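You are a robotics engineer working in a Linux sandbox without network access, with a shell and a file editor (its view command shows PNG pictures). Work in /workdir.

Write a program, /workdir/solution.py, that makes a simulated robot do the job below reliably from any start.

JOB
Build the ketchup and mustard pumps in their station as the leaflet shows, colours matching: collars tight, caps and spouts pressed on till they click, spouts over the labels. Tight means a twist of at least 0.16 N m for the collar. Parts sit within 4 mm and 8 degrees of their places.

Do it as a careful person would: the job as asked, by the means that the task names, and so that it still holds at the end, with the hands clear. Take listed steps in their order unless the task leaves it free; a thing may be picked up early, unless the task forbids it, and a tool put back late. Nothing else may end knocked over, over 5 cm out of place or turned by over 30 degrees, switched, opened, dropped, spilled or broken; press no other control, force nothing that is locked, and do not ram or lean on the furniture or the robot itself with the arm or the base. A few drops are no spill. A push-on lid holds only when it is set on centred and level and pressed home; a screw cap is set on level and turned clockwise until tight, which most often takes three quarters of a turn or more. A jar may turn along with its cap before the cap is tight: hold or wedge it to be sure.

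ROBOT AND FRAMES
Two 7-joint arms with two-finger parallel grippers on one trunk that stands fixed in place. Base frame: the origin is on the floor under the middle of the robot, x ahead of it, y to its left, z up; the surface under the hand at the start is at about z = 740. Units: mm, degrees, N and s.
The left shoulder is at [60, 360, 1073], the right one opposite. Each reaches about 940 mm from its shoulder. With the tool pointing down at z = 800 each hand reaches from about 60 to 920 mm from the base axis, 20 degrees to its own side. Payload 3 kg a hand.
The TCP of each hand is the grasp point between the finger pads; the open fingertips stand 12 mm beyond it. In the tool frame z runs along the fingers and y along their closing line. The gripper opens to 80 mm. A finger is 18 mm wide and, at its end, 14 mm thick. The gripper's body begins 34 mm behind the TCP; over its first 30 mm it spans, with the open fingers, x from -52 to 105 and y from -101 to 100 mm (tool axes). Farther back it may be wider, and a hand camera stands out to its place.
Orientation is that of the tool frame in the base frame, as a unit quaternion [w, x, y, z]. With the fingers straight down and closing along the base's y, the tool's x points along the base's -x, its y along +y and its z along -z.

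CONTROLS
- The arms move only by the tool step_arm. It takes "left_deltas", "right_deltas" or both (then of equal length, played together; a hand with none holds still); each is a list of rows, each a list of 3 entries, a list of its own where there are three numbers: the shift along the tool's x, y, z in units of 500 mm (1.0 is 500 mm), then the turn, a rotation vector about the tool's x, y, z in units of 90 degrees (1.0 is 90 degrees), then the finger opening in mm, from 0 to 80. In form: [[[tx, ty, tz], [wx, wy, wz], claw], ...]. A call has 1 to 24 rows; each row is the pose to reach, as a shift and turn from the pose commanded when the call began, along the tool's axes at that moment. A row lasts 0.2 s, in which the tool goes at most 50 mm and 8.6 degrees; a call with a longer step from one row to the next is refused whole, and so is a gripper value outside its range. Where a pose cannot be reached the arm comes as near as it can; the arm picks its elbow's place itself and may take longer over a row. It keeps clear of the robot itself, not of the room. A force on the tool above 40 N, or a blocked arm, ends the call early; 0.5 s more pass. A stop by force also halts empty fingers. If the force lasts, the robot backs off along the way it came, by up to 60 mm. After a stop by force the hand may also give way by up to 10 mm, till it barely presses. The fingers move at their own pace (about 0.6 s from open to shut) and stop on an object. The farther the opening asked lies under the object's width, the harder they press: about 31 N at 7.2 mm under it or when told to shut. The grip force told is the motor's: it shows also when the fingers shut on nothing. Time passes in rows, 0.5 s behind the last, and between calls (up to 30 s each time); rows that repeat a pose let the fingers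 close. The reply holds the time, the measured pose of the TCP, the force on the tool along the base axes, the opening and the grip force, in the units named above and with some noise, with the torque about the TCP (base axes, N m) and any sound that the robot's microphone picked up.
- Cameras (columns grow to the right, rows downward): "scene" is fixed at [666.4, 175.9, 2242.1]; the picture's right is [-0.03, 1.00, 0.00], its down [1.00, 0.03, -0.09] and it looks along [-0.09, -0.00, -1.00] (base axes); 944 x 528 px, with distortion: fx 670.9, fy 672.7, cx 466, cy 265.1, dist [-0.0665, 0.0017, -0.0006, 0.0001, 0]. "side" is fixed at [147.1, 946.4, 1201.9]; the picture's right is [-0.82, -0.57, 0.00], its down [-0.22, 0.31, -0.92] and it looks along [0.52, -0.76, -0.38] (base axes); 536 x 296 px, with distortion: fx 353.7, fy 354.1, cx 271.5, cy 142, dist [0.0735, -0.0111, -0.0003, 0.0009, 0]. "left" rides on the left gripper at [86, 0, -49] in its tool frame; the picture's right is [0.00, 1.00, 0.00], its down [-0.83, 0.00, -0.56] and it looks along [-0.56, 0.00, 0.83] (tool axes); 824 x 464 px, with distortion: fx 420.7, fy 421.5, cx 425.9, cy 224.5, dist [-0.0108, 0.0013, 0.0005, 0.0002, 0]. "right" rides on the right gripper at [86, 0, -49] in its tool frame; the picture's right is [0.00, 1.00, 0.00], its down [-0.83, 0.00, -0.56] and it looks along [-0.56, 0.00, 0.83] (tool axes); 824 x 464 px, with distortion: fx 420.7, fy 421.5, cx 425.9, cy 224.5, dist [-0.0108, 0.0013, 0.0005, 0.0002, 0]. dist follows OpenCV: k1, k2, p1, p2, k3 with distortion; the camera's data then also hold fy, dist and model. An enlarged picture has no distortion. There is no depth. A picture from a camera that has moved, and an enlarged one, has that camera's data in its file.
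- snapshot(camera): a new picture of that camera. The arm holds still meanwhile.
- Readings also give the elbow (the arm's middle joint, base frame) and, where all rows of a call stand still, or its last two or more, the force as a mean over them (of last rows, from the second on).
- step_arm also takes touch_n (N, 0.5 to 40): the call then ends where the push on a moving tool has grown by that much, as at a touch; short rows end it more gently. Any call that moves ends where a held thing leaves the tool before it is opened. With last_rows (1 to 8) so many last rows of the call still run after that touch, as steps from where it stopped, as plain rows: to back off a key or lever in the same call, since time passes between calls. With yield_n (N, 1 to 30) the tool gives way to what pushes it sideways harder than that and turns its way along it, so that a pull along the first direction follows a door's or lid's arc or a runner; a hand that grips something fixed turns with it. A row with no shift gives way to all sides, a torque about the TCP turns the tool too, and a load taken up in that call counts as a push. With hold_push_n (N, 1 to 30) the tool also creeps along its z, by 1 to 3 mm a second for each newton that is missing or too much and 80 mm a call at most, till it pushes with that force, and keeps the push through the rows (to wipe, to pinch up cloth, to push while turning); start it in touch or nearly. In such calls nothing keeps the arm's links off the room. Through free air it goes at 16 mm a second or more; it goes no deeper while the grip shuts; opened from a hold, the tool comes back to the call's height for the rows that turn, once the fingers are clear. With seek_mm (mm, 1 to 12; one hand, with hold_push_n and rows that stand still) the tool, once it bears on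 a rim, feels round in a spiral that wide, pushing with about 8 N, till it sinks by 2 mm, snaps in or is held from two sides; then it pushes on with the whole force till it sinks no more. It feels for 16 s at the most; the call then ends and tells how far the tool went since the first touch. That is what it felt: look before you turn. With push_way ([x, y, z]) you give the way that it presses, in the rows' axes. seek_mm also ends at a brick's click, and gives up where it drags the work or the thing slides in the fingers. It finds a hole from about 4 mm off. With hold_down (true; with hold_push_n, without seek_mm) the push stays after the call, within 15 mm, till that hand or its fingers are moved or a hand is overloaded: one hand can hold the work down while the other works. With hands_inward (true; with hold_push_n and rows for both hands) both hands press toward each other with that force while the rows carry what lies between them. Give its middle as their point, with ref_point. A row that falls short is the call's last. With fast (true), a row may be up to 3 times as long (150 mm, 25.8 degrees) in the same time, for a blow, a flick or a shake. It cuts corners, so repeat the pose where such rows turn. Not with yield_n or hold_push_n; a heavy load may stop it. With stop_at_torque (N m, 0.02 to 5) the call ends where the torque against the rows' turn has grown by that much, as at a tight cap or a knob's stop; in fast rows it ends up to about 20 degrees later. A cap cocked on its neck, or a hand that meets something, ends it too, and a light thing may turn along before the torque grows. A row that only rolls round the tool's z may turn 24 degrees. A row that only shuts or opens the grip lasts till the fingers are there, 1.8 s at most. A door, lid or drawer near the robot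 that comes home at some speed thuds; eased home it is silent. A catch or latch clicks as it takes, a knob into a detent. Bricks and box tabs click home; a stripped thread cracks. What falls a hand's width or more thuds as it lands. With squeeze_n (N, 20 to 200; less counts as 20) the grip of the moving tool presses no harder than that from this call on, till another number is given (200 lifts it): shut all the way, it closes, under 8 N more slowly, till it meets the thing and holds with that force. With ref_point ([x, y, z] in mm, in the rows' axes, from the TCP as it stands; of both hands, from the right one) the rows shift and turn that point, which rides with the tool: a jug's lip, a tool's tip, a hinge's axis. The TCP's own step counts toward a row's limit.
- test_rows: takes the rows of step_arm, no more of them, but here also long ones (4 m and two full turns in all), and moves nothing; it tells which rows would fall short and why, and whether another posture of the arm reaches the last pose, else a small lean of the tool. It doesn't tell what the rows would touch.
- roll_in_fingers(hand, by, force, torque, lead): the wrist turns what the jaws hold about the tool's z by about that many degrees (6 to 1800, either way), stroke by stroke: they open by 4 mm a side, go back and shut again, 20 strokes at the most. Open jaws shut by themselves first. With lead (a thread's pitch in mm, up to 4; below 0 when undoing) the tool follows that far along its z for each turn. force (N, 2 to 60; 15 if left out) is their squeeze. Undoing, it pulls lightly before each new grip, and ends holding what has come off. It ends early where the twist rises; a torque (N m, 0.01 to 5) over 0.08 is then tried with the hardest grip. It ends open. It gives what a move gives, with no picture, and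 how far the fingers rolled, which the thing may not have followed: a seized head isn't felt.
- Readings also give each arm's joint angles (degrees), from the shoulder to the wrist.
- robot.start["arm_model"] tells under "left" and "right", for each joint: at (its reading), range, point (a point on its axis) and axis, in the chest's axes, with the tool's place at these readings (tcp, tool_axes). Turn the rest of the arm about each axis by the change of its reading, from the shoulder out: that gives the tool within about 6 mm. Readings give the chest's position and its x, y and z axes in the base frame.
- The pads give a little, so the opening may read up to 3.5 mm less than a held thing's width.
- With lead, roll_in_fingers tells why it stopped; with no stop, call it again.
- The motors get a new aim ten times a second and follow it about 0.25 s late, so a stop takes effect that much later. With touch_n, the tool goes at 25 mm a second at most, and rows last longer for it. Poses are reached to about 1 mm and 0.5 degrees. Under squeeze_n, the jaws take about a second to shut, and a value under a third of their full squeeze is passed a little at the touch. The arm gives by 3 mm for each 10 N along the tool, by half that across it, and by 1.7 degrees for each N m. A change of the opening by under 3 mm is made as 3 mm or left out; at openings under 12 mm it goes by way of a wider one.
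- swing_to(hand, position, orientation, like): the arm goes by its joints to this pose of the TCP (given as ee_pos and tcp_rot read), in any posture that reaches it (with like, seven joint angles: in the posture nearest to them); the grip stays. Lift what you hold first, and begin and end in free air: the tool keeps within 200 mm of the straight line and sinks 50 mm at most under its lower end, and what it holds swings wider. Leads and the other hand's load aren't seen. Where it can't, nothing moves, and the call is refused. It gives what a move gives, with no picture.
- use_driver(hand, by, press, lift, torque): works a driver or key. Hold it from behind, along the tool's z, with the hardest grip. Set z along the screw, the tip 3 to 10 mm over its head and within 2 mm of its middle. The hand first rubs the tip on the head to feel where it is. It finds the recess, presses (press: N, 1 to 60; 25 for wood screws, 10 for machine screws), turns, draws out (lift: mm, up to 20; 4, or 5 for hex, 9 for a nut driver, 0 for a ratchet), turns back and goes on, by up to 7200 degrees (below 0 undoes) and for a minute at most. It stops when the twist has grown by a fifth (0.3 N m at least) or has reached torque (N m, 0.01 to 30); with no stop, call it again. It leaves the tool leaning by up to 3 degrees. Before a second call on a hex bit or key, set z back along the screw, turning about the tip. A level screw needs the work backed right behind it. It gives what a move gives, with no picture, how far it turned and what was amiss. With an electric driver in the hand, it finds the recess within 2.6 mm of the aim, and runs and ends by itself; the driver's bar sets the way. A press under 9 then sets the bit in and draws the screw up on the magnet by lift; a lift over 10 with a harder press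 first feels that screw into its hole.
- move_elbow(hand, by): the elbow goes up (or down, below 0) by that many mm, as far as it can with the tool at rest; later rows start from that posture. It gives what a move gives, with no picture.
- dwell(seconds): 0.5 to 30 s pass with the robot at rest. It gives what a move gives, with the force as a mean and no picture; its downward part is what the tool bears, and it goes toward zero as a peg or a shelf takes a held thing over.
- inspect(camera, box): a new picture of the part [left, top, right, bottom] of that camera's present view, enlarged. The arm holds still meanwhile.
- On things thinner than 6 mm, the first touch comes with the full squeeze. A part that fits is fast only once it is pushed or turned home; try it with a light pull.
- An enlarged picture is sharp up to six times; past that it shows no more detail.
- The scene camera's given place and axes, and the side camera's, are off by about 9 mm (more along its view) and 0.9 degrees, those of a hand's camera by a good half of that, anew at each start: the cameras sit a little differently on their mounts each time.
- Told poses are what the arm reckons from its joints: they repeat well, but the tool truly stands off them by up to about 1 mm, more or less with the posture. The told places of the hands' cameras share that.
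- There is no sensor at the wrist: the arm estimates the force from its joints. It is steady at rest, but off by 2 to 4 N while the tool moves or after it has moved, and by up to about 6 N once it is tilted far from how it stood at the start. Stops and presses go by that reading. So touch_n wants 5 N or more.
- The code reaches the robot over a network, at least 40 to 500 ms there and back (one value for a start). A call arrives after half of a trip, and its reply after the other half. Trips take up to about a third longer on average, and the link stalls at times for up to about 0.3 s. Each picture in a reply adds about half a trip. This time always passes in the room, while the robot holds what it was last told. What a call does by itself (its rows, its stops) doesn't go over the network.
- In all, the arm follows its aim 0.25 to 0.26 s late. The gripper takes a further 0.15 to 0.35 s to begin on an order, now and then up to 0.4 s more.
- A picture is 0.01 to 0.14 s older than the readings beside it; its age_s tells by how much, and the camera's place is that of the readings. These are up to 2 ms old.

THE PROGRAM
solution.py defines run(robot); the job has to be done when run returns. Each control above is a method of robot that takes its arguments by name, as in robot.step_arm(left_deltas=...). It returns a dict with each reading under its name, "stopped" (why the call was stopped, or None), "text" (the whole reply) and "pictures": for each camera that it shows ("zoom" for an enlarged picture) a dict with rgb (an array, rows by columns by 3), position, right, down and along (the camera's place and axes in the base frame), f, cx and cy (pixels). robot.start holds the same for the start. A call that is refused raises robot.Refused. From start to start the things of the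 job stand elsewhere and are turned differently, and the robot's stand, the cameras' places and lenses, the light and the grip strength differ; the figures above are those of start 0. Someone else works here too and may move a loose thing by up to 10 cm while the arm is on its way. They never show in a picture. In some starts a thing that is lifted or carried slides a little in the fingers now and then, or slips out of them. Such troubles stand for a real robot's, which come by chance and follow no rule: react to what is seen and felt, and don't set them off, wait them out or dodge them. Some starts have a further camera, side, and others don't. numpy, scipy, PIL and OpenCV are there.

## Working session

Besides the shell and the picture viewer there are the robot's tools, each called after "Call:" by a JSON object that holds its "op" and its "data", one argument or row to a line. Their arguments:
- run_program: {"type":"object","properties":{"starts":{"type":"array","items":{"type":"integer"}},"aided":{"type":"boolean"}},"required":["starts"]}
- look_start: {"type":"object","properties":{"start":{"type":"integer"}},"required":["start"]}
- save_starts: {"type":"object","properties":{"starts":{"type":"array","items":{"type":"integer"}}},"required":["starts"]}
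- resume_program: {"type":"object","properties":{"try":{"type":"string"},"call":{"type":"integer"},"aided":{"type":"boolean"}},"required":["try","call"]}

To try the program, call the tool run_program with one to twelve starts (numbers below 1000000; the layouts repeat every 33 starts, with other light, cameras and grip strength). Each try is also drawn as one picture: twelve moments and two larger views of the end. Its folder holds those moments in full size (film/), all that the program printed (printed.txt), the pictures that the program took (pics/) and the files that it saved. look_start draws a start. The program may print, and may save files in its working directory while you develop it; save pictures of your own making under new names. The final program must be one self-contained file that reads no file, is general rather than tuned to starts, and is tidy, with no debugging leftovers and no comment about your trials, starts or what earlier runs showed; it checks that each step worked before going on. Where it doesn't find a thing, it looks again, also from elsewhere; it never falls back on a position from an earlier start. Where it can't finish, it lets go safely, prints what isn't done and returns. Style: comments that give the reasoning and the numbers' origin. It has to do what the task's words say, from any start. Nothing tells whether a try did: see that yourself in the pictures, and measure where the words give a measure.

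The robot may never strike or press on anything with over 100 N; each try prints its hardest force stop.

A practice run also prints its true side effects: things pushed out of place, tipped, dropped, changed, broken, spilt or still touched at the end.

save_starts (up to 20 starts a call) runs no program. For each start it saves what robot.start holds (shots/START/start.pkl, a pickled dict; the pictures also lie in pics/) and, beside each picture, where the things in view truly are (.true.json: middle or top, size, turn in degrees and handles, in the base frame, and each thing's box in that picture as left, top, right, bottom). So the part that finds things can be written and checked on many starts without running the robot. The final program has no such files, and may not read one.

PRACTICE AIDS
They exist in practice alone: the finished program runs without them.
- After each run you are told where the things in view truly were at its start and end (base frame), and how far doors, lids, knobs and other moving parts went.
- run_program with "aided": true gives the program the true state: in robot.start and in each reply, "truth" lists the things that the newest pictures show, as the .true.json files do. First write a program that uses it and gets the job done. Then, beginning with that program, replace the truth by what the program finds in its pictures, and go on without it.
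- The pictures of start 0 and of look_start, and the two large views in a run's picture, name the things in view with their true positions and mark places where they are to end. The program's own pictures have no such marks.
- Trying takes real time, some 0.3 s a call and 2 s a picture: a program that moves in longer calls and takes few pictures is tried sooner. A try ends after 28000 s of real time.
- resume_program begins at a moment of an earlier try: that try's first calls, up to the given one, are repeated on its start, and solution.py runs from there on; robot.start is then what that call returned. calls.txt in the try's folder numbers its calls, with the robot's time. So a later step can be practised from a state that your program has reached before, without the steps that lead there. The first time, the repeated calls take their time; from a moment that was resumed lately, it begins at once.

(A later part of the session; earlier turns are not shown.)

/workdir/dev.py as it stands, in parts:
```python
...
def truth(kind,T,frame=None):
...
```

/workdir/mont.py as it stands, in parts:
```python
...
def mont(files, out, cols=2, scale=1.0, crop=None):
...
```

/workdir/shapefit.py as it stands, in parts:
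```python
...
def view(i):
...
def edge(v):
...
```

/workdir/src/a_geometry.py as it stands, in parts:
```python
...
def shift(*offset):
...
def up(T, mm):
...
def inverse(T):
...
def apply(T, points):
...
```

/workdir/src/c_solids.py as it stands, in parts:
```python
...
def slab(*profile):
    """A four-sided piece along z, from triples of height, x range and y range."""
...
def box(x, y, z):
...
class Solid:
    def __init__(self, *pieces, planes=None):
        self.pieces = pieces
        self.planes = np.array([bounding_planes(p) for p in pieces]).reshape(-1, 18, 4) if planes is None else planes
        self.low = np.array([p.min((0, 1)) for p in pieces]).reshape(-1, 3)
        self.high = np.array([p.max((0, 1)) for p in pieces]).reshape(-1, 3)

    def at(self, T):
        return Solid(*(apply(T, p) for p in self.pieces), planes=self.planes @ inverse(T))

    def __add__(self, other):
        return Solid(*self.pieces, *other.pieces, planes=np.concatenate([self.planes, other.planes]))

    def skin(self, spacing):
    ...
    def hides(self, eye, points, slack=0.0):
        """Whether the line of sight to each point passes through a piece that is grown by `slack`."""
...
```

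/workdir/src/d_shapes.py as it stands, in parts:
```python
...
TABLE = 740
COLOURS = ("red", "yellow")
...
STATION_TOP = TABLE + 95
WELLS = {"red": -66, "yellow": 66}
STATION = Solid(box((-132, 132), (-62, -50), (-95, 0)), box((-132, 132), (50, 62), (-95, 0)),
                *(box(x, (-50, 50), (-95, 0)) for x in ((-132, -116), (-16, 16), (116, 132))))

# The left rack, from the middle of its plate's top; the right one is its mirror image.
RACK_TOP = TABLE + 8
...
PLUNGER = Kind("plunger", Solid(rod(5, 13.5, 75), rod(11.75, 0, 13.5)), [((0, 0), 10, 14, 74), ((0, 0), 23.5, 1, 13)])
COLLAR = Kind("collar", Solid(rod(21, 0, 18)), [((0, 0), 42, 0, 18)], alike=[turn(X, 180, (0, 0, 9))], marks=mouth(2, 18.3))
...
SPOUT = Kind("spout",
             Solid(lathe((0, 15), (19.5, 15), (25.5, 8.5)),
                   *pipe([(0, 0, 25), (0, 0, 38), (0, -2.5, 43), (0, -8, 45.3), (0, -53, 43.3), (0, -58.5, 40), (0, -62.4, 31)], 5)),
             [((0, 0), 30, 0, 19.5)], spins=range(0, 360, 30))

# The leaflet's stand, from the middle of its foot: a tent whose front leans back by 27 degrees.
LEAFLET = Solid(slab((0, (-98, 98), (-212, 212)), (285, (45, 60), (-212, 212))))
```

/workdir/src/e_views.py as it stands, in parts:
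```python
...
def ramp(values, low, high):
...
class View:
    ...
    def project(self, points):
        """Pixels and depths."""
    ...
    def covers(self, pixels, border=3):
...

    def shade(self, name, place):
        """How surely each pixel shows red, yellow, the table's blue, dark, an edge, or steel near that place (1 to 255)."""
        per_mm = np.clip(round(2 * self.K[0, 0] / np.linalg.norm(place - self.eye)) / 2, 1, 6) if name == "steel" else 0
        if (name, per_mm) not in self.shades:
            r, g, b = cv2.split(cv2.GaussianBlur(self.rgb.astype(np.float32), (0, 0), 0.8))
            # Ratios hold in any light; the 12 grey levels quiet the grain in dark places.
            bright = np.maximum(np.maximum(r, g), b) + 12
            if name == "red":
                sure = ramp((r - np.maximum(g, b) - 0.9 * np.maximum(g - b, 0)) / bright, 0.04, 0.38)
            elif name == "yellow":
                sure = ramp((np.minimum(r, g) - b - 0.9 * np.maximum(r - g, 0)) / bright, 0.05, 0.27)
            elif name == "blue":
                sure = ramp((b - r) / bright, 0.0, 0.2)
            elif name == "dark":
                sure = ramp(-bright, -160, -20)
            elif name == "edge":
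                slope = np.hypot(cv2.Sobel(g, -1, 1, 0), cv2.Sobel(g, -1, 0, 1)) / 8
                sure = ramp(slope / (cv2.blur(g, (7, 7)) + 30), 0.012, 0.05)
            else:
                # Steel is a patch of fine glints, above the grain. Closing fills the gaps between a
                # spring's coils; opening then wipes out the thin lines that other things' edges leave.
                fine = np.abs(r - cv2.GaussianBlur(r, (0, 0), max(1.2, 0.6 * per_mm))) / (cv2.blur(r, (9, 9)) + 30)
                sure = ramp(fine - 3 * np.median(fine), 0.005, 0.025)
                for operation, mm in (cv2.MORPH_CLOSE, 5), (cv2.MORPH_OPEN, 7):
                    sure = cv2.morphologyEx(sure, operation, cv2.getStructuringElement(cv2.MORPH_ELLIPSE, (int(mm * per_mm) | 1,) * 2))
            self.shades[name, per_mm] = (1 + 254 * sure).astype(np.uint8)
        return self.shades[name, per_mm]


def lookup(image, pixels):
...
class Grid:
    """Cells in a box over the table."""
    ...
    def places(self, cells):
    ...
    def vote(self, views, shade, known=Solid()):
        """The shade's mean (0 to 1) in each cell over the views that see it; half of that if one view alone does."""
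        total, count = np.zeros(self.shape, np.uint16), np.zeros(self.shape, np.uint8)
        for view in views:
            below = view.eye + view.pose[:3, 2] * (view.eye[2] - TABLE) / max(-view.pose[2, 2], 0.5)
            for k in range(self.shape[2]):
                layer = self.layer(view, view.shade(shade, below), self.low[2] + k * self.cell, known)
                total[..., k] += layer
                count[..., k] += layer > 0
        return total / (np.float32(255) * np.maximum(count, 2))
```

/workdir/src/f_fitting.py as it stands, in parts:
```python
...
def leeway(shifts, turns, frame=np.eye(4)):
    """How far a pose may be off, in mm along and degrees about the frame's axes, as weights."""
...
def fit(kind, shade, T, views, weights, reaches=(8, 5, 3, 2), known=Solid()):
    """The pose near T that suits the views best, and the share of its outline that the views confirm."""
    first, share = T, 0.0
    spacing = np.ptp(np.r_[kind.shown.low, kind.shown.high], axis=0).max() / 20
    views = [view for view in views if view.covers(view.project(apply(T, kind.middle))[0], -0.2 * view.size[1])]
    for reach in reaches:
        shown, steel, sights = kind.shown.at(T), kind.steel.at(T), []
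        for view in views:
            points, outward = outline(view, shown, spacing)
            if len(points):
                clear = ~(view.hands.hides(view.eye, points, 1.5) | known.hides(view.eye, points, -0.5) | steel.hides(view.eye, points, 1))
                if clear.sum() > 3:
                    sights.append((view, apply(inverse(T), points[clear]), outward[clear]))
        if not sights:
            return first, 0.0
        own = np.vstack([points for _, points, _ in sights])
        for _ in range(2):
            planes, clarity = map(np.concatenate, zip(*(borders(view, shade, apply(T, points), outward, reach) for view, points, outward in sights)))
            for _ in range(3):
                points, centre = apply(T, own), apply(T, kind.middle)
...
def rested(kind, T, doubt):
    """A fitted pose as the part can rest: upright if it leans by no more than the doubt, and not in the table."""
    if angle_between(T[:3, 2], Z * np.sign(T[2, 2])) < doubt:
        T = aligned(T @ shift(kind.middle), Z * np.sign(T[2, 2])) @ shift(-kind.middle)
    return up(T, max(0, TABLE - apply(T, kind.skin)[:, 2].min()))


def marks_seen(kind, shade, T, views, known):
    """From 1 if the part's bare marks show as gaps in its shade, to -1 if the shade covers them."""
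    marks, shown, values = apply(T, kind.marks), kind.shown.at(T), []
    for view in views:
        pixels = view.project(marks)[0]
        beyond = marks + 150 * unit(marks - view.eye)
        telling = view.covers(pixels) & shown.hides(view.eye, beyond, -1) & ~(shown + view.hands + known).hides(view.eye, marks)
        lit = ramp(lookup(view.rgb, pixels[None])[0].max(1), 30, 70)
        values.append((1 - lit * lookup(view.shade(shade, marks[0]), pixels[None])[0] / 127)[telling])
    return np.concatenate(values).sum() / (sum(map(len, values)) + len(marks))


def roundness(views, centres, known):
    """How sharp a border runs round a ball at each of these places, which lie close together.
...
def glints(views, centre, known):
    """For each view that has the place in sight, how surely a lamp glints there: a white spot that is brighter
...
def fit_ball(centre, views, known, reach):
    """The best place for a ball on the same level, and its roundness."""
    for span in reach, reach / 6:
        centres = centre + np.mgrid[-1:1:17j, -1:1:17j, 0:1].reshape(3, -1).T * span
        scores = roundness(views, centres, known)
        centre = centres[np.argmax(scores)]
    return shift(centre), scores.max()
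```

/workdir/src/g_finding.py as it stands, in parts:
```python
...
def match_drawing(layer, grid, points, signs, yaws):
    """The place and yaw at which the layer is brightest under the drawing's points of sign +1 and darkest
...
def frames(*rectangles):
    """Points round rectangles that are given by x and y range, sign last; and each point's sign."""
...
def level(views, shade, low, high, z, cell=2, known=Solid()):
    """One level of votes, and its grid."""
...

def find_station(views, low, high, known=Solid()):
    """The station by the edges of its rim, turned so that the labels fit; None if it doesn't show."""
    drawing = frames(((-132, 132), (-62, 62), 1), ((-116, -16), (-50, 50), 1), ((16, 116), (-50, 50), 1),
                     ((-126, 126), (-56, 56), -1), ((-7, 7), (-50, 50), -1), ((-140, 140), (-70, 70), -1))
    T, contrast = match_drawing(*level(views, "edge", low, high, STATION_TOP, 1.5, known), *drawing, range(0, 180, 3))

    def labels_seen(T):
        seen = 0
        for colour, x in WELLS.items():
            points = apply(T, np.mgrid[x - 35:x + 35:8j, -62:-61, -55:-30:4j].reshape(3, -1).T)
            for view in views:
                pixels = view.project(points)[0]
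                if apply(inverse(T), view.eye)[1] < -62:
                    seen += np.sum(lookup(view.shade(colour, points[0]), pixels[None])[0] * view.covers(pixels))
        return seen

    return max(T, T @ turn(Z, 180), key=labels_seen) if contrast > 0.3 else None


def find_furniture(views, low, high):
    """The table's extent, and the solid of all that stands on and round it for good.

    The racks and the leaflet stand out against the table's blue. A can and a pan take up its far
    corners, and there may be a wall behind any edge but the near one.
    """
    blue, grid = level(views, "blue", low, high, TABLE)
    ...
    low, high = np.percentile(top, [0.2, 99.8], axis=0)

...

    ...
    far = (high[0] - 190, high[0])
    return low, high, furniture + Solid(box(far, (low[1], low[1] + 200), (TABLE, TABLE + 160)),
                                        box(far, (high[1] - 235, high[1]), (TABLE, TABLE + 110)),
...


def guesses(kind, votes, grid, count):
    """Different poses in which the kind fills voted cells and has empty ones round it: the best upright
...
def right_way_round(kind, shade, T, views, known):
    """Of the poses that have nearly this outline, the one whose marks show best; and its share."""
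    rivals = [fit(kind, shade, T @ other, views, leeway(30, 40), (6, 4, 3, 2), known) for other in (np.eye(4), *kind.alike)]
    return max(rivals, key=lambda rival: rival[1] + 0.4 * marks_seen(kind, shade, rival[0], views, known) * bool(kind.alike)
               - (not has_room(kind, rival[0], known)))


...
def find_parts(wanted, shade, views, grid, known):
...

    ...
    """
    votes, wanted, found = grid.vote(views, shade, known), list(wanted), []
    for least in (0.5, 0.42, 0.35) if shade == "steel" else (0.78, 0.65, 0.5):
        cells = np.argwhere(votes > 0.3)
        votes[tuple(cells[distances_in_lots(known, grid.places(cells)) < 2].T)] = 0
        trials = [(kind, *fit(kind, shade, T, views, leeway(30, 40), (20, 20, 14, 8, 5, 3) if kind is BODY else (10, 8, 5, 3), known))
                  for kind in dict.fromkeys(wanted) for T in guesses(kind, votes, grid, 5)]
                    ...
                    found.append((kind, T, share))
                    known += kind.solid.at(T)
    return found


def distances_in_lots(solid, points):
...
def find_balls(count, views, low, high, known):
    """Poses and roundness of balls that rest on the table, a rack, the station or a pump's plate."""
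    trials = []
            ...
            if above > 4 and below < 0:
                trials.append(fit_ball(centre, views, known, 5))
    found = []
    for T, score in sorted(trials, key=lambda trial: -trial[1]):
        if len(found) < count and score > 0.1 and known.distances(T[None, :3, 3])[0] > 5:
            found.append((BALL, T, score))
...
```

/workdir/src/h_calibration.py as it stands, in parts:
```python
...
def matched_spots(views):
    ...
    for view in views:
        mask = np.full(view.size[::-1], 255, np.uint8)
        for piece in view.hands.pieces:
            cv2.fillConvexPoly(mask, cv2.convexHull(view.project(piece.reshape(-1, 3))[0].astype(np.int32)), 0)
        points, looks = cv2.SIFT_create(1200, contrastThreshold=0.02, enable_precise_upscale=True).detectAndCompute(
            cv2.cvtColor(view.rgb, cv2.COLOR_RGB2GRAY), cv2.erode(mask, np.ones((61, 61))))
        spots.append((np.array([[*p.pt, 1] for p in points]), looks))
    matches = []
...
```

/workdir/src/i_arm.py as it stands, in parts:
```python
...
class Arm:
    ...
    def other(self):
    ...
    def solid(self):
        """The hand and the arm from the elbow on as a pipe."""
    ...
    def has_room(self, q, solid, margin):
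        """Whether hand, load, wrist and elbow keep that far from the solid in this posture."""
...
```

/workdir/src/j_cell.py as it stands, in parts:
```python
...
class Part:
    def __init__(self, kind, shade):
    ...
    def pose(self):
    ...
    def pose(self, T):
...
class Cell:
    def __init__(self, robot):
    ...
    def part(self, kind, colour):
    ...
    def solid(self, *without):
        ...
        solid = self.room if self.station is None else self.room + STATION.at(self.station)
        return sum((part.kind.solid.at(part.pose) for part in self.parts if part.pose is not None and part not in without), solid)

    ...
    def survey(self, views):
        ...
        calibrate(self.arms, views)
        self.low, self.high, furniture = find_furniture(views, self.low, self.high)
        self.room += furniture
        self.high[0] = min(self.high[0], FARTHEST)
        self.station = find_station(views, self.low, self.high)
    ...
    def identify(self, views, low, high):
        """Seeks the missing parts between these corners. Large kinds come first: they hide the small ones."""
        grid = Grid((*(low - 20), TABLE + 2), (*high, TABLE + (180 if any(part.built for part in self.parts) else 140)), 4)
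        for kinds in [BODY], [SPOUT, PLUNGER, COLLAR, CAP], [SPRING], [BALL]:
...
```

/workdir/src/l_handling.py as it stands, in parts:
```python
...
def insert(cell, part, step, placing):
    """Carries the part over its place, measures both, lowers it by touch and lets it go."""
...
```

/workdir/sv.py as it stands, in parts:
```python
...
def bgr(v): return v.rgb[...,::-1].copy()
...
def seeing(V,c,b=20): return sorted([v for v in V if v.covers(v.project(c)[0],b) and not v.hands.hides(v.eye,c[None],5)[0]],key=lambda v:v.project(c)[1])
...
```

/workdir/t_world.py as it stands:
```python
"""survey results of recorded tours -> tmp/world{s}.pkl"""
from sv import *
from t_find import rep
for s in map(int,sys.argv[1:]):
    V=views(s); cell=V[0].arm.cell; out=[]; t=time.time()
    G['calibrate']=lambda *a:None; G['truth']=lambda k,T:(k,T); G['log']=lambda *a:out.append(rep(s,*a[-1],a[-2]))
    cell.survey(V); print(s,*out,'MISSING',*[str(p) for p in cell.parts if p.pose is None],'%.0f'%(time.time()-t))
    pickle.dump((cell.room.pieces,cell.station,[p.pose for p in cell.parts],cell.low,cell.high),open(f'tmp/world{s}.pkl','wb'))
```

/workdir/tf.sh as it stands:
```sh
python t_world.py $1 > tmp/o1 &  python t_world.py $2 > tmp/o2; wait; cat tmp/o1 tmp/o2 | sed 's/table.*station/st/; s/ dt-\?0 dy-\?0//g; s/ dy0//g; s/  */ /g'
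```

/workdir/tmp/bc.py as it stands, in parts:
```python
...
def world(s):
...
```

View /workdir/tmp/m.png

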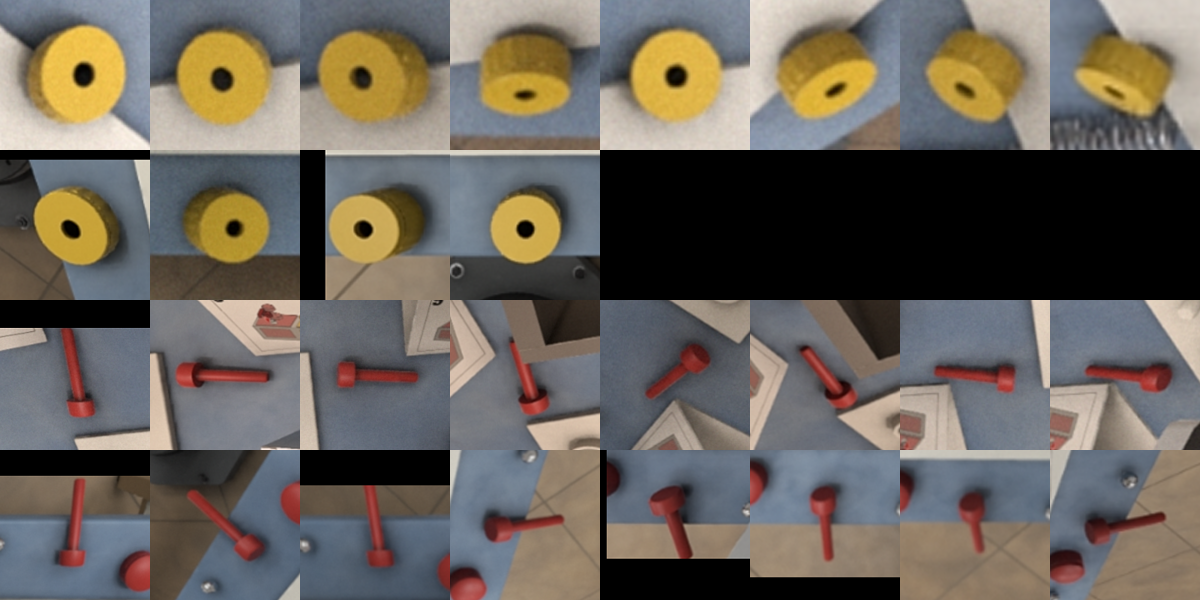

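```bash
cd /workdir; cat > tmp/c2.py <<'E'
import sys; sys.path.insert(0,'.'); sys.path.insert(0,'tmp')
from bc import *
def go(s,kind,col):
    V,cell=world(s); p=cell.part(kind,col); p.pose=None; known=cell.solid()
    grid=Grid((*(cell.low-20),TABLE+2),(*cell.high,TABLE+140),4); votes=grid.vote(V,col,known)
    cells=np.argwhere(votes>0.3); votes[tuple(cells[distances_in_lots(known,grid.places(cells))<2].T)]=0
    print(s,'low',cell.low,'cells',(votes>0.65).sum(),[ (str(q),q.pose[:3,3].round()) for q in cell.parts if q.shade==col and q.pose is not None])
    for T0 in guesses(kind,votes,grid,5):
        T,sh=fit(kind,col,T0,V,leeway(30,40),(10,8,5,3),known); T2,sh2=right_way_round(kind,col,T,V,known)
        print('  ',apply(T0,kind.middle),T0[:3,2],'->',apply(T,kind.middle),T[:3,2],round(sh,2),'->',T2[:3,2],round(sh2,2),has_room(kind,T2,known),[round(marks_seen(kind,col,T2@o,V,known),2) for o in (np.eye(4),*kind.alike)])
go(23,COLLAR,'yellow'); go(0,COLLAR,'yellow'); go(5,PLUNGER,'red'); go(16,PLUNGER,'red'); go(22,SPOUT,'yellow'); go(3,SPOUT,'red')
E
python tmp/c2.py
```

```text
23 low [ 492. -652.] cells 2233 [('yellow body', array([ 744., -548.,  790.])), ('yellow spout', array([ 631., -451.,  764.])), ('yellow plunger', array([ 664., -328.,  749.])), ('yellow cap', array([ 544., -155.,  738.]))]
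   [ 544. -376.  754.] [0. 0. 1.] -> [ 544.  -376.4  754.2] [-0.4 -0.1  0.9] 0.97 -> [ 0.4  0.1 -0.9] 0.98 True [np.float32(0.0), np.float32(-0.09)]
   [ 544. -376.  754.] [ 0.3  0.1 -0.9] -> [ 544.  -376.3  754.3] [ 0.4  0.1 -0.9] 0.97 -> [ 0.4  0.1 -0.9] 0.98 True [np.float32(0.0), np.float32(-0.09)]
   [664.  24. 802.] [-0.2 -1.   0. ] -> [659.6  13.8 781.4] [-0.2 -0.9  0.3] 0.37 -> [-0.2 -0.9  0.3] 0.37 False [np.float32(0.4), np.float32(-0.83)]
   [684.  20. 798.] [-0.2 -1.   0. ] -> [679.4  17.5 780. ] [-0.1 -0.8  0.6] 0.19 -> [-0.1 -0.8  0.6] 0.17 True [np.float32(0.0), np.float32(-0.6)]
   [708.  12. 802.] [-0.2 -1.   0. ] -> [716.6  -2.4 781.2] [-0.2 -1.   0. ] 0.3 -> [-0.2 -1.   0. ] 0.34 False [np.float32(0.85), np.float32(-0.86)]
0 low [ 444. -504.] cells 5021 [('yellow body', array([ 720., -196.,  839.])), ('yellow spout', array([549.,  39., 761.])), ('yellow plunger', array([493., 213., 741.])), ('yellow cap', array([ 822., -101.,  739.]))]
   [ 708. -220.  850.] [0. 0. 1.] -> [ 708.  -218.8  847. ] [ 0.1 -0.2  1. ] 0.2 -> [-0.1  0.5 -0.9] 0.19 True [np.float32(0.0), np.float32(-0.73)]
   [ 688. -168.  854.] [ 0.4 -0.6 -0.7] -> [ 684.4 -160.8  844.3] [ 0.1 -0.6 -0.8] 0.32 -> [ 0.1 -0.6 -0.8] 0.33 True [np.float32(0.0), np.float32(-0.84)]
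   [ 748. -164.  850.] [0.1 0.  1. ] -> [ 754.4 -169.8  839.9] [0.4 0.1 0.9] 0.35 -> [-0.6  0.  -0.8] 0.32 True [np.float32(0.0), np.float32(-0.88)]
   [ 680. -224.  854.] [ 0.  -0.3  0.9] -> [ 683.9 -226.3  844.8] [-0.  -0.4  0.9] 0.31 -> [ 0.   0.4 -0.9] 0.32 True [np.float32(0.0), np.float32(-0.75)]
   [ 708. -168.  854.] [-0.5 -0.4 -0.8] -> [ 707.  -173.7  846.6] [-0.2 -0.2 -1. ] 0.19 -> [-0.1 -0.2 -1. ] 0.21 True [np.float32(0.0), np.float32(-0.86)]
5 low [ 444. -694.] cells 5896 [('red body', array([748., 343., 840.])), ('red spout', array([548., 363., 770.])), ('red collar', array([574., 243., 747.])), ('red cap', array([613., 408., 745.]))]
   [696.  54. 826.] [0. 0. 1.] -> [713.4  40.6 797.5] [-0.1  0.4  0.9] 0.13 -> [-0.1  0.4  0.9] 0.11 False [np.float32(0.0)]
   [760. 310. 866.] [-0.7 -0.6  0.3] -> [758.7 321.4 857.9] [-0.8 -0.4  0.4] 0.16 -> [-0.8 -0.4  0.4] 0.17 False [np.float32(0.0)]
   [744. 358. 846.] [-1.  -0.2 -0.2] -> [745.8 349.6 842.6] [-0.9 -0.5 -0.2] 0.1 -> [-0.8 -0.5 -0.2] 0.13 False [np.float32(-0.67)]
   [812. 102. 750.] [ 0.1 -1.  -0.1] -> [808.4 109.  748.4] [-0.  -1.  -0.1] 0.78 -> [-0.  -1.  -0.1] 0.81 True [np.float32(-0.72)]
   [672.  54. 798.] [-0.9 -0.  -0.5] -> [674.1  53.3 794.1] [-0.8 -0.1 -0.6] 0.27 -> [-0.8 -0.1 -0.6] 0.26 True [np.float32(-0.79)]
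16 low [ 442. -654.] cells 4485 [('red body', array([733., 337., 840.])), ('red spout', array([579., 394., 770.])), ('red collar', array([618., 201., 747.])), ('red cap', array([486., 358., 741.]))]
   [722. 334. 878.] [0. 0. 1.] -> [723.5 336.4 890.1] [0.  0.1 1. ] 0.12 -> [0.1 0.1 1. ] 0.13 True [np.float32(0.0)]
   [734. 302. 858.] [-0.9 -0.4  0.1] -> [734.4 312.  862.3] [-0.9 -0.2  0.4] 0.11 -> [-0.8 -0.3  0.4] 0.14 True [np.float32(0.0)]
   [718. 378. 850.] [ 0.8  0.6 -0. ] -> [720.5 372.8 842.5] [ 0.8  0.5 -0.1] 0.15 -> [ 0.8  0.6 -0.1] 0.16 True [np.float32(-0.86)]
   [686. 342. 846.] [-0.2 -1.   0. ] -> [681.2 346.6 837.3] [ 0. -1. -0.] 0.38 -> [ 0. -1. -0.] 0.38 False [np.float32(0.0)]
   [438. 286. 742.] [-0.9 -0.  -0.5] -> [433.6 285.9 743.6] [-1.  -0.  -0.2] 0.84 -> [-1.  -0.  -0.3] 0.86 False [np.float32(-0.91)]
22 low [ 496. -648.] cells 3558 [('yellow body', array([ 811., -355.,  840.])), ('yellow plunger', array([ 875., -200.,  750.])), ('yellow collar', array([ 744., -257.,  748.])), ('yellow cap', array([596., -46., 740.]))]
   [ 832. -324.  846.] [0. 0. 1.] -> [ 833.9 -324.5  850.3] [-0.2  0.2  1. ] 0.14 -> [-0.2  0.1  1. ] 0.15 True [np.float32(0.0)]
   [ 788. -324.  858.] [-0.9 -0.  -0.5] -> [ 790.9 -329.   856.1] [-0.9  0.1 -0.5] 0.2 -> [-0.9  0.1 -0.4] 0.21 False [np.float32(-0.41)]
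   [ 808. -320.  850.] [ 0.9  0.4 -0.3] -> [ 818.  -318.   851.2] [ 0.9  0.3 -0.1] 0.22 -> [ 1.   0.2 -0.1] 0.25 False [np.float32(-0.76)]
   [ 768. -328.  850.] [ 0.   1.  -0.1] -> [ 771.9 -334.5  839.7] [ 0.   1.  -0.1] 0.24 -> [ 0.   1.  -0.1] 0.25 False [np.float32(0.0)]
   [ 772. -308.  850.] [ 1.   0.  -0.1] -> [ 774.2 -308.4  845.7] [ 1.   0.1 -0.1] 0.12 -> [ 1.   0.1 -0.2] 0.12 True [np.float32(-0.88)]
3 low [ 492. -556.] cells 4819 [('red body', array([799., 463., 840.])), ('red plunger', array([770., 161., 743.])), ('red collar', array([525., 250., 739.])), ('red cap', array([594., 387., 747.]))]
   [828. 428. 846.] [0. 0. 1.] -> [833.5 419.9 841.7] [-0.3  0.3  0.9] 0.24 -> [-0.3  0.3  0.9] 0.25 True [np.float32(0.0)]
   [696. 552. 758.] [-0.7 -0.7 -0.1] -> [701.  556.3 754.1] [-0.8 -0.6 -0. ] 0.87 -> [-0.8 -0.6 -0. ] 0.89 True [np.float32(-0.46)]
   [784. 476. 850.] [ 0.   1.  -0.1] -> [792.7 482.4 842.6] [ 0.   1.  -0.2] 0.53 -> [ 0.   1.  -0.2] 0.54 False [np.float32(-0.84)]
   [812. 428. 858.] [ 1.   0.  -0.1] -> [818.  429.5 846. ] [ 0.9 -0.  -0.3] 0.37 -> [ 0.9 -0.  -0.3] 0.38 False [np.float32(-0.84)]
   [748. 432. 858.] [-0.7  0.5  0.6] -> [749.5 434.8 852.9] [-0.4  0.5  0.8] 0.16 -> [-0.4  0.5  0.8] 0.17 True [np.float32(0.0)]
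```

```bash
cd /workdir; python - <<'E'
import re
def sub(f,a,b,n=1):
    s=open('src/'+f).read(); assert s.count(a)>=1,(f,a); open('src/'+f,'w').write(s.replace(a,b) if n==0 else s.replace(a,b,n))
# solids carry a shade
sub('c_solids.py','''    def __init__(self, *pieces, planes=None):
        self.pieces = pieces
''','''    def __init__(self, *pieces, planes=None, shades=""):
        self.pieces, self.shades = pieces, np.broadcast_to(shades, len(pieces))
''')
sub('c_solids.py','''    def at(self, T):
        return Solid(*(apply(T, p) for p in self.pieces), planes=self.planes @ inverse(T))

    def __add__(self, other):
        return Solid(*self.pieces, *other.pieces, planes=np.concatenate([self.planes, other.planes]))
''','''    def at(self, T, shade=None):
        return Solid(*(apply(T, p) for p in self.pieces), planes=self.planes @ inverse(T), shades=shade or self.shades)

    def __add__(self, other):
        return Solid(*self.pieces, *other.pieces, planes=np.r_[self.planes, other.planes], shades=np.r_[self.shades, other.shades])

    def only(self, shade):
        chosen = np.flatnonzero(self.shades == shade)
        return Solid(*(self.pieces[k] for k in chosen), planes=self.planes[chosen])
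''')
sub('d_shapes.py','''                *(box(x, (-50, 50), (-95, 0)) for x in ((-132, -116), (-16, 16), (116, 132))))
''','''                *(box(x, (-50, 50), (-95, 0)) for x in ((-132, -116), (-16, 16), (116, 132))))
STATION += Solid(*(box((x - 52, x + 52), (-62, -61), (-75, -12)) for x in WELLS.values()), shades=COLOURS)
''')
sub('e_views.py','''    def shade(self, name, place):''','''    def blank(self, image, solid, rim):
        """A copy of the image with 0 where the solid shows, and that many pixels round it."""
        mask = np.zeros_like(image)
        for piece in solid.pieces:
            pixels, depths = self.project(piece.reshape(-1, 3))
            if depths.min() > 1:
                cv2.fillConvexPoly(mask, cv2.convexHull(pixels.astype(np.int32)), 1)
        return image * (cv2.dilate(mask, np.ones((2 * rim + 1,) * 2)) == 0)

    def shade(self, name, place):''')
sub('e_views.py','''        """The shade's mean (0 to 1) in each cell over the views that see it; half of that if one view alone does."""''',
'''        """The shade's mean (0 to 1) in each cell over the views that see it; half of that if one view alone does.

        A known thing of the same shade tells nothing about the cells in front of it.
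        """''')
sub('e_views.py','''            for k in range(self.shape[2]):
                layer = self.layer(view, view.shade(shade, below), self.low[2] + k * self.cell, known)''',
'''            image = view.blank(view.shade(shade, below), known.only(shade), 2)
            for k in range(self.shape[2]):
                layer = self.layer(view, image, self.low[2] + k * self.cell, known)''')
sub('h_calibration.py','''        mask = np.full(view.size[::-1], 255, np.uint8)
        for piece in view.hands.pieces:
            cv2.fillConvexPoly(mask, cv2.convexHull(view.project(piece.reshape(-1, 3))[0].astype(np.int32)), 0)
        points, looks = cv2.SIFT_create(1200, contrastThreshold=0.02, enable_precise_upscale=True).detectAndCompute(
            cv2.cvtColor(view.rgb, cv2.COLOR_RGB2GRAY), cv2.erode(mask, np.ones((61, 61))))
''','''        grey = cv2.cvtColor(view.rgb, cv2.COLOR_RGB2GRAY)
        points, looks = cv2.SIFT_create(1200, contrastThreshold=0.02, enable_precise_upscale=True).detectAndCompute(
            grey, view.blank(np.ones_like(grey), view.hands, 30))
''')
sub('f_fitting.py','''                clear = ~(view.hands.hides(view.eye, points, 1.5) | known.hides(view.eye, points, -0.5) | steel.hides(view.eye, points, 1))
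''','''                # No border shows behind other things, nor in front of those of the same shade.
                clear = ~(view.hands.hides(view.eye, points, 1.5) | known.hides(view.eye, points, -0.5) | steel.hides(view.eye, points, 1)
                          | backdrop.hides(view.eye, 3 * points - 2 * view.eye, 1))
''')
sub('f_fitting.py','first, share = T, 0.0','first, share, backdrop = T, 0.0, known.only(shade)')
sub('f_fitting.py','''    return up(T, max(0, TABLE - apply(T, kind.skin)[:, 2].min()))''','''    # A part that seems to dip in by more than a fit's error hangs over the table's edge.
    dip = TABLE - apply(T, kind.skin)[:, 2].min()
    return up(T, dip) if 0 < dip < 4 else T''')
sub('f_fitting.py','''        lit = ramp(lookup(view.rgb, pixels[None])[0].max(1), 30, 70)
''','''        # Little light gets into a hole.
        usual = np.percentile(lookup(view.rgb, view.project(apply(T, kind.skin))[0][None])[0].max(1), 70)
        lit = ramp(lookup(view.rgb, pixels[None])[0].max(1) / (usual + 1), 0.35, 0.6)
''')
sub('g_finding.py','''def find_station(views, low, high, known=Solid()):
    """The station by the edges of its rim, turned so that the labels fit; None if it doesn't show."""
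    drawing = frames(((-132, 132), (-62, 62), 1), ((-116, -16), (-50, 50), 1), ((16, 116), (-50, 50), 1),
                     ((-126, 126), (-56, 56), -1), ((-7, 7), (-50, 50), -1), ((-140, 140), (-70, 70), -1))
    T, contrast = match_drawing(*level(views, "edge", low, high, STATION_TOP, 1.5, known), *drawing, range(0, 180, 3))
''','''def find_station(views, low, high):
    """The station by the outer edge of its top, turned so that the labels fit; None if it doesn't show."""
    drawing = frames(((-132, 132), (-62, 62), 1), ((-140, 140), (-70, 70), -1), ((-100, -32), (-34, 34), -1), ((32, 100), (-34, 34), -1))
    T, contrast = match_drawing(*level(views, "edge", low, high, STATION_TOP, 1.5), *drawing, range(0, 180, 3))
''')
sub('g_finding.py','if contrast > 0.3 else None','if contrast > 0.25 else None')
sub('g_finding.py','''    """The table's extent, and the solid of all that stands on and round it for good.''','''    """The table's extent, and the solid of the table and all that stands on and round it for good.''')
sub('g_finding.py','''    return low, high, furniture + Solid(box(far,''','''    return low, high, furniture + Solid(box((low[0] - 5, 2000), (-2000, 2000), (0, TABLE)),
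                                        box(far,''')
sub('g_finding.py','''                    known += kind.solid.at(T)
    return found
''','''                    known += kind.solid.at(T, shade)
    return found
''')
sub('g_finding.py','''        cells = np.argwhere(votes > 0.3)
        votes[tuple(cells[distances_in_lots(known, grid.places(cells)) < 2].T)] = 0
''','''        if not wanted:
            break
        votes = grid.vote(views, shade, known)
        cells = np.argwhere(votes > 0.3)
        votes[tuple(cells[distances_in_lots(known, grid.places(cells)) < 2].T)] = 0
''')
sub('g_finding.py','votes, wanted, found = grid.vote(views, shade, known), list(wanted), []','wanted, found = list(wanted), []')
sub('g_finding.py','''    return max(rivals, key=lambda rival: rival[1] + 0.4 * marks_seen(kind, shade, rival[0], views, known) * bool(kind.alike)
               - (not has_room(kind, rival[0], known)))
''','''
    def likelihood(T, share):
        # Parts lie upside down only after a fall.
        return share + (0.4 * marks_seen(kind, shade, T, views, known) + 0.03 * T[2, 2]) * bool(kind.alike) - (not has_room(kind, T, known))

    return max(rivals, key=lambda rival: likelihood(*rival))
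''')
sub('g_finding.py','''    """Poses and roundness of balls that rest on the table, a rack, the station or a pump's plate."""''','''    """Poses and scores of balls that rest on the table, a rack, the station or a pump's plate."""''')
sub('g_finding.py','''                trials.append(fit_ball(centre, views, known, 5))
''','''                trials.append(fit_ball(centre, views, known, 7))
''')
sub('g_finding.py','score > 0.1 and','score > 0.35 and')
sub('f_fitting.py','''    """The best place for a ball on the same level, and its roundness."""''','''    """The best place for a ball on the same level, and a score of its roundness and glints: 0.5 to 0.8 for a ball."""''')
sub('f_fitting.py','''    return shift(centre), scores.max()''','''    seen = glints(views, centre, known)
    return shift(centre), np.sqrt(max(scores.max(), 0) * sum(seen) / (len(seen) + 1))''')
sub('j_cell.py','part.kind.solid.at(part.pose) for','part.kind.solid.at(part.pose, part.shade) for')
sub('j_cell.py','''        self.low, self.high, furniture = find_furniture(views, self.low, self.high)
        self.room += furniture
''','''        self.low, self.high, self.room = find_furniture(views, self.low, self.high)
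''')
sub('j_cell.py','Grid((*(low - 20), TABLE + 2)','Grid((*(low - 40), TABLE + 2)')
E
cat > tmp/lab.py <<'E'
import sys; sys.path.insert(0,'.'); sys.path.insert(0,'tmp')
from bc import *
V,cell=world(10); S=cell.station; ims=[]
for v in V:
    if apply(inverse(S),v.eye)[1]<-150 and v.covers(v.project(S[:3,3])[0],40):
        g=np.mgrid[0:-95:-0.5,-132:132:0.5]; P=apply(S,np.stack([g[1],0*g[0]-62,g[0]],-1)); ims.append(lookup(bgr(v),v.project(P)[0]).astype(np.uint8))
mont(ims[:2],'tmp/m.png',2)
E
python tmp/lab.py; bash tf.sh "0 1 2 3 4 5 6 7 8 9" "10 11 12 13 14 16 17 22 23"
```

```text
0 bo95 bo93 co94 ca89 sp87 pl82 ca96 co97 pl90 ?0.88 sp58 sp53 ba71 ba67 ba65 ba62 MISSING 39
1 bo78 bo94 co94 ca95 sp87 pl86 co95 pl89 ca88 ?0.87 sp65 sp54 ba79 ba70 ba70 ba70 MISSING 36
2 bo84 bo95 co97 ca91 pl86 sp83 co97 ca97 ?0.89 pl92 sp70 sp48 ba77 ba67 ba64 ba62 MISSING 38
3 bo86 bo93 ca96 co92 spout 0.89 !!1 dt-4 dy65 at [707. 529. 753.] pl77 co96 ca94 pl88 ?0.88 sp52 sp39 ba74 ba74 ba70 ba70 MISSING 45
4 bo77 bo98 co96 ca93 sp89 pl84 ca95 co94 ?0.92 pl87 sp62 sp50 ba75 ba75 ba75 ba67 MISSING 49
5 bo91 bo82 co96 ca94 sp87 pl78 co90 ca86 pl86 ?0.67 sp61 sp54 ba70 ba69 ba54 ba42 MISSING 43
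6 bo93 bo93 ca93 co88 sp81 pl84 co91 pl94 ?0.85 ca76 sp65 sp46 ba70 ba69 ba57 ba55 MISSING 59
7 bo96 bo73 co96 ca88 sp84 pl81 co97 ca92 pl85 ?0.76 sp51 sp43 ba74 ba73 ba73 ba68 MISSING 49
8 bo86 bo96 ca97 co91 sp86 pl84 co96 ca96 ?0.91 pl84 sp70 sp69 ba62 ba57 ba55 ba53 MISSING 34
9 bo98 bo79 co97 ca94 sp88 pl76 co97 ca91 ?0.88 pl86 sp59 sp49 ba70 ba70 ba69 ba68 MISSING 40
10 bo92 bo96 co97 ca94 sp91 pl85 co95 ca95 pl90 ?0.88 sp71 sp59 ba76 ba71 ba71 ba57 MISSING 41
11 bo78 bo98 co92 spout 0.90 !!1 dt1 dy9 at [491. 473. 754.] ca75 pl76 ca95 co94 ?0.86 pl84 sp57 sp36 ba80 ba72 ba67 ba65 MISSING 63
12 bo78 bo95 ca96 co90 pl91 sp87 co97 ca94 ?0.89 pl85 sp72 sp44 ba71 ba70 ba63 ba57 MISSING 52
13 bo94 bo97 ca98 co89 sp87 pl85 co95 pl90 ca84 ?0.89 sp46 sp41 ba72 ba70 ba68 ba57 MISSING 58
14 bo63 bo97 sp84 co75 pl77 ca60 co97 ca97 pl81 ?0.76 sp53 spring 0.45 !!175 dt80 at [976. 42. 841.] ba68 ba63 ba62 ba59 MISSING 71
16 bo95 bo96 co95 ca82 sp87 pl86 ca96 co97 ?0.88 pl86 sp56 spring 0.53 !!4 dt1 at [ 686. -246. 786.] ba72 ba68 ba65 ba58 MISSING 49
17 bo79 bo85 ca86 co89 sp81 pl83 co96 ca96 ?0.92 pl85 sp60 sp47 ba78 ba73 ba67 ba53 MISSING 52
22 bo81 bo96 co98 ca95 pl92 sp86 co87 ca91 pl85 ?0.89 sp56 sp48 ba80 ba78 ba76 ba73 MISSING 47
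23 bo95 bo75 co95 ca94 sp88 pl95 co97 ca97 ?0.88 pl84 sp67 sp56 ba72 ba68 ba53 ba52 MISSING 43Traceback (most recent call last):
  File "/workdir/tmp/lab.py", line 7, in <module>
    mont(ims[:2],'tmp/m.png',2)
    ~~~~^^^^^^^^^^^^^^^^^^^^^^^
  File "/workdir/mont.py", line 10, in mont
    h=max(i.shape[0] for i in ims); w=max(i.shape[1] for i in ims)
ValueError: max() iterable argument is empty
```

View /workdir/tmp/m.png

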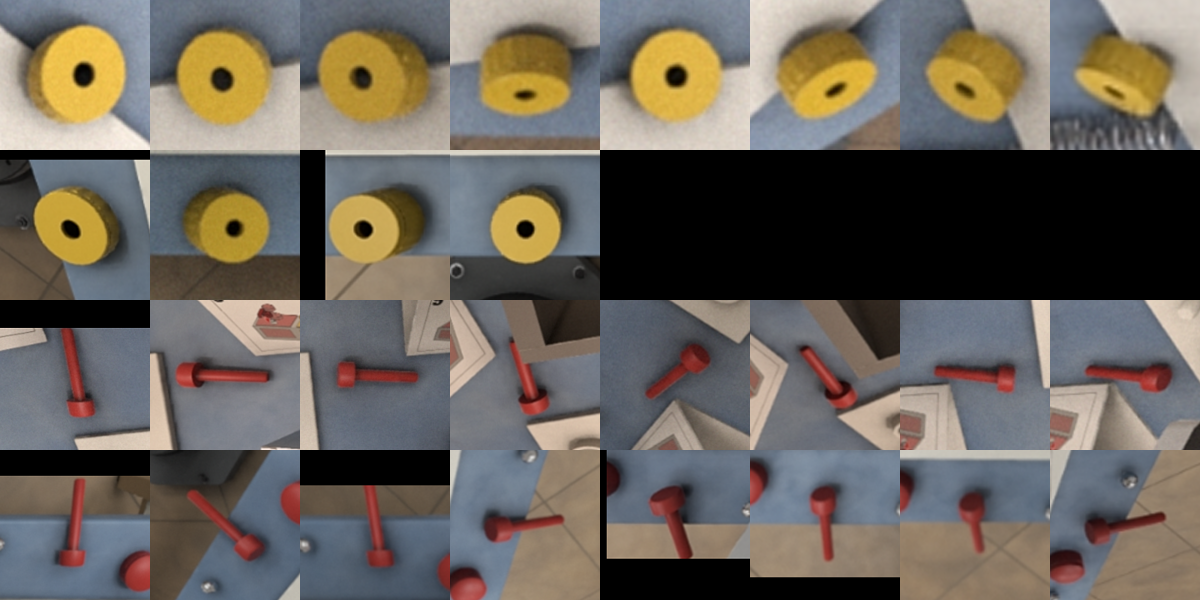

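```bash
cd /workdir; python - <<'E'
s=open('src/d_shapes.py').read()
s=s.replace('''# The leaflet's stand, from the middle of its foot: a tent whose front leans back by 27 degrees.
LEAFLET = Solid(slab((0, (-98, 98), (-212, 212)), (285, (45, 60), (-212, 212))))''','''# The leaflet's stand, from the middle of its foot: a tent whose front leans back by 27 degrees. Its fine
# print looks like a spring's coils.
LEAFLET = Solid(slab((0, (-98, 98), (-212, 212)), (285, (45, 60), (-212, 212))), shades="steel")''')
open('src/d_shapes.py','w').write(s)
E
cat > tmp/lab.py <<'E'
import sys; sys.path.insert(0,'.'); sys.path.insert(0,'tmp')
from bc import *
V,cell=world(6); S=cell.station; ims=[]
for v in V:
    if apply(inverse(S),v.eye)[1]<-150 and v.covers(v.project(S[:3,3])[0],10):
        g=np.mgrid[0:-95:-0.5,-132:132:0.5]; P=apply(S,np.stack([g[1],0*g[0]-62,g[0]],-1)); ims.append(lookup(bgr(v),v.project(P)[0]).astype(np.uint8))
top=np.hstack(ims[:2]); rows=[]
for s,c in (14,(873,169,751)),(11,(737,-53,775)),(3,None),(13,None):
    V,cell=world(s); c=np.array(c if c else cell.parts[11].pose[:3,3],float); print(c,[t for t in tl.truth(s) if t['name']=='spring'])
    r=[]
    for v in seeing(V,c)[:8]:
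        im,M=crop0(v,c,55,132); r.append(np.vstack([im,cv2.cvtColor(cv2.warpAffine(v.shade('steel',c),M,(132,132)),cv2.COLOR_GRAY2BGR)]))
    rows.append(np.hstack(r+[r[0]*0]*(8-len(r))))
cv2.imwrite('tmp/m.png',np.vstack([top]+rows))
E
sed -i 's/^from bc import \*/from sv import crop as crop0\nfrom bc import */' tmp/lab.py; python tmp/lab.py; bash tf.sh "14 3" "11 16"
```

```text
[873. 169. 751.] [{'name': 'spring', 'centre': [519.0, -217.0, 775.0], 'size': [22.0, 21.0, 70.0], 'yaw': 80.0, 'tilt': 0, 'foot_top_z': [740.0, 810.0]}, {'name': 'spring', 'centre': [873.0, 167.0, 775.0], 'size': [22.0, 21.0, 70.0], 'yaw': -100.0, 'tilt': 0, 'foot_top_z': [740.0, 810.0]}]
[737. -53. 775.] [{'name': 'spring', 'centre': [707.0, 193.0, 775.0], 'size': [22.0, 21.0, 70.0], 'yaw': 177.0, 'tilt': 0, 'foot_top_z': [740.0, 810.0], 'box': [399, 213, 420, 266]}, {'name': 'spring', 'centre': [737.0, -53.0, 775.0], 'size': [22.0, 21.0, 70.0], 'yaw': 23.0, 'tilt': 34, 'foot_top_z': [738.0, 812.0], 'box': [181, 239, 198, 286]}]
[877.   16.7 775. ] [{'name': 'spring', 'centre': [757.0, 243.0, 775.0], 'size': [22.0, 21.0, 70.0], 'yaw': -45.0, 'tilt': 0, 'foot_top_z': [740.0, 810.0], 'box': [331, 249, 358, 298]}, {'name': 'spring', 'centre': [874.0, 17.0, 775.0], 'size': [22.0, 21.0, 70.0], 'yaw': 112.0, 'tilt': 0, 'foot_top_z': [740.0, 810.0], 'box': [171, 314, 209, 363]}]
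[528.4 363.5 775. ] [{'name': 'spring', 'centre': [529.0, 364.0, 775.0], 'size': [22.0, 21.0, 70.0], 'yaw': 178.0, 'tilt': 0, 'foot_top_z': [740.0, 810.0]}, {'name': 'spring', 'centre': [631.0, -329.0, 783.0], 'size': [22.0, 21.0, 70.0], 'yaw': 107.0, 'tilt': 0, 'foot_top_z': [748.0, 818.0]}]
14 bo63 bo97 sp84 co75 pl77 ca60 co97 ca97 pl81 ?0.76 sp53 sp36 ba68 ba63 ba62 ba59 MISSING 58
3 bo86 bo93 ca96 co92 spout 0.89 !!1 dt-4 dy65 at [707. 529. 753.] pl77 co96 ca94 pl88 ?0.88 sp52 spring 0.50 !!5 dt2 at [877. 17. 771.] ba74 ba74 ba70 ba70 MISSING 37
11 bo78 bo98 co92 spout 0.90 !!1 dt1 dy9 at [491. 473. 754.] ca75 pl76 ca95 co94 ?0.86 pl84 sp57 sp36 ba80 ba72 ba67 ba65 MISSING 51
16 bo95 bo96 co95 ca82 sp87 pl86 ca96 co97 ?0.88 pl86 sp56 spring 0.53 !!4 dt1 at [ 686. -246. 786.] ba72 ba68 ba65 ba58 MISSING 39
```

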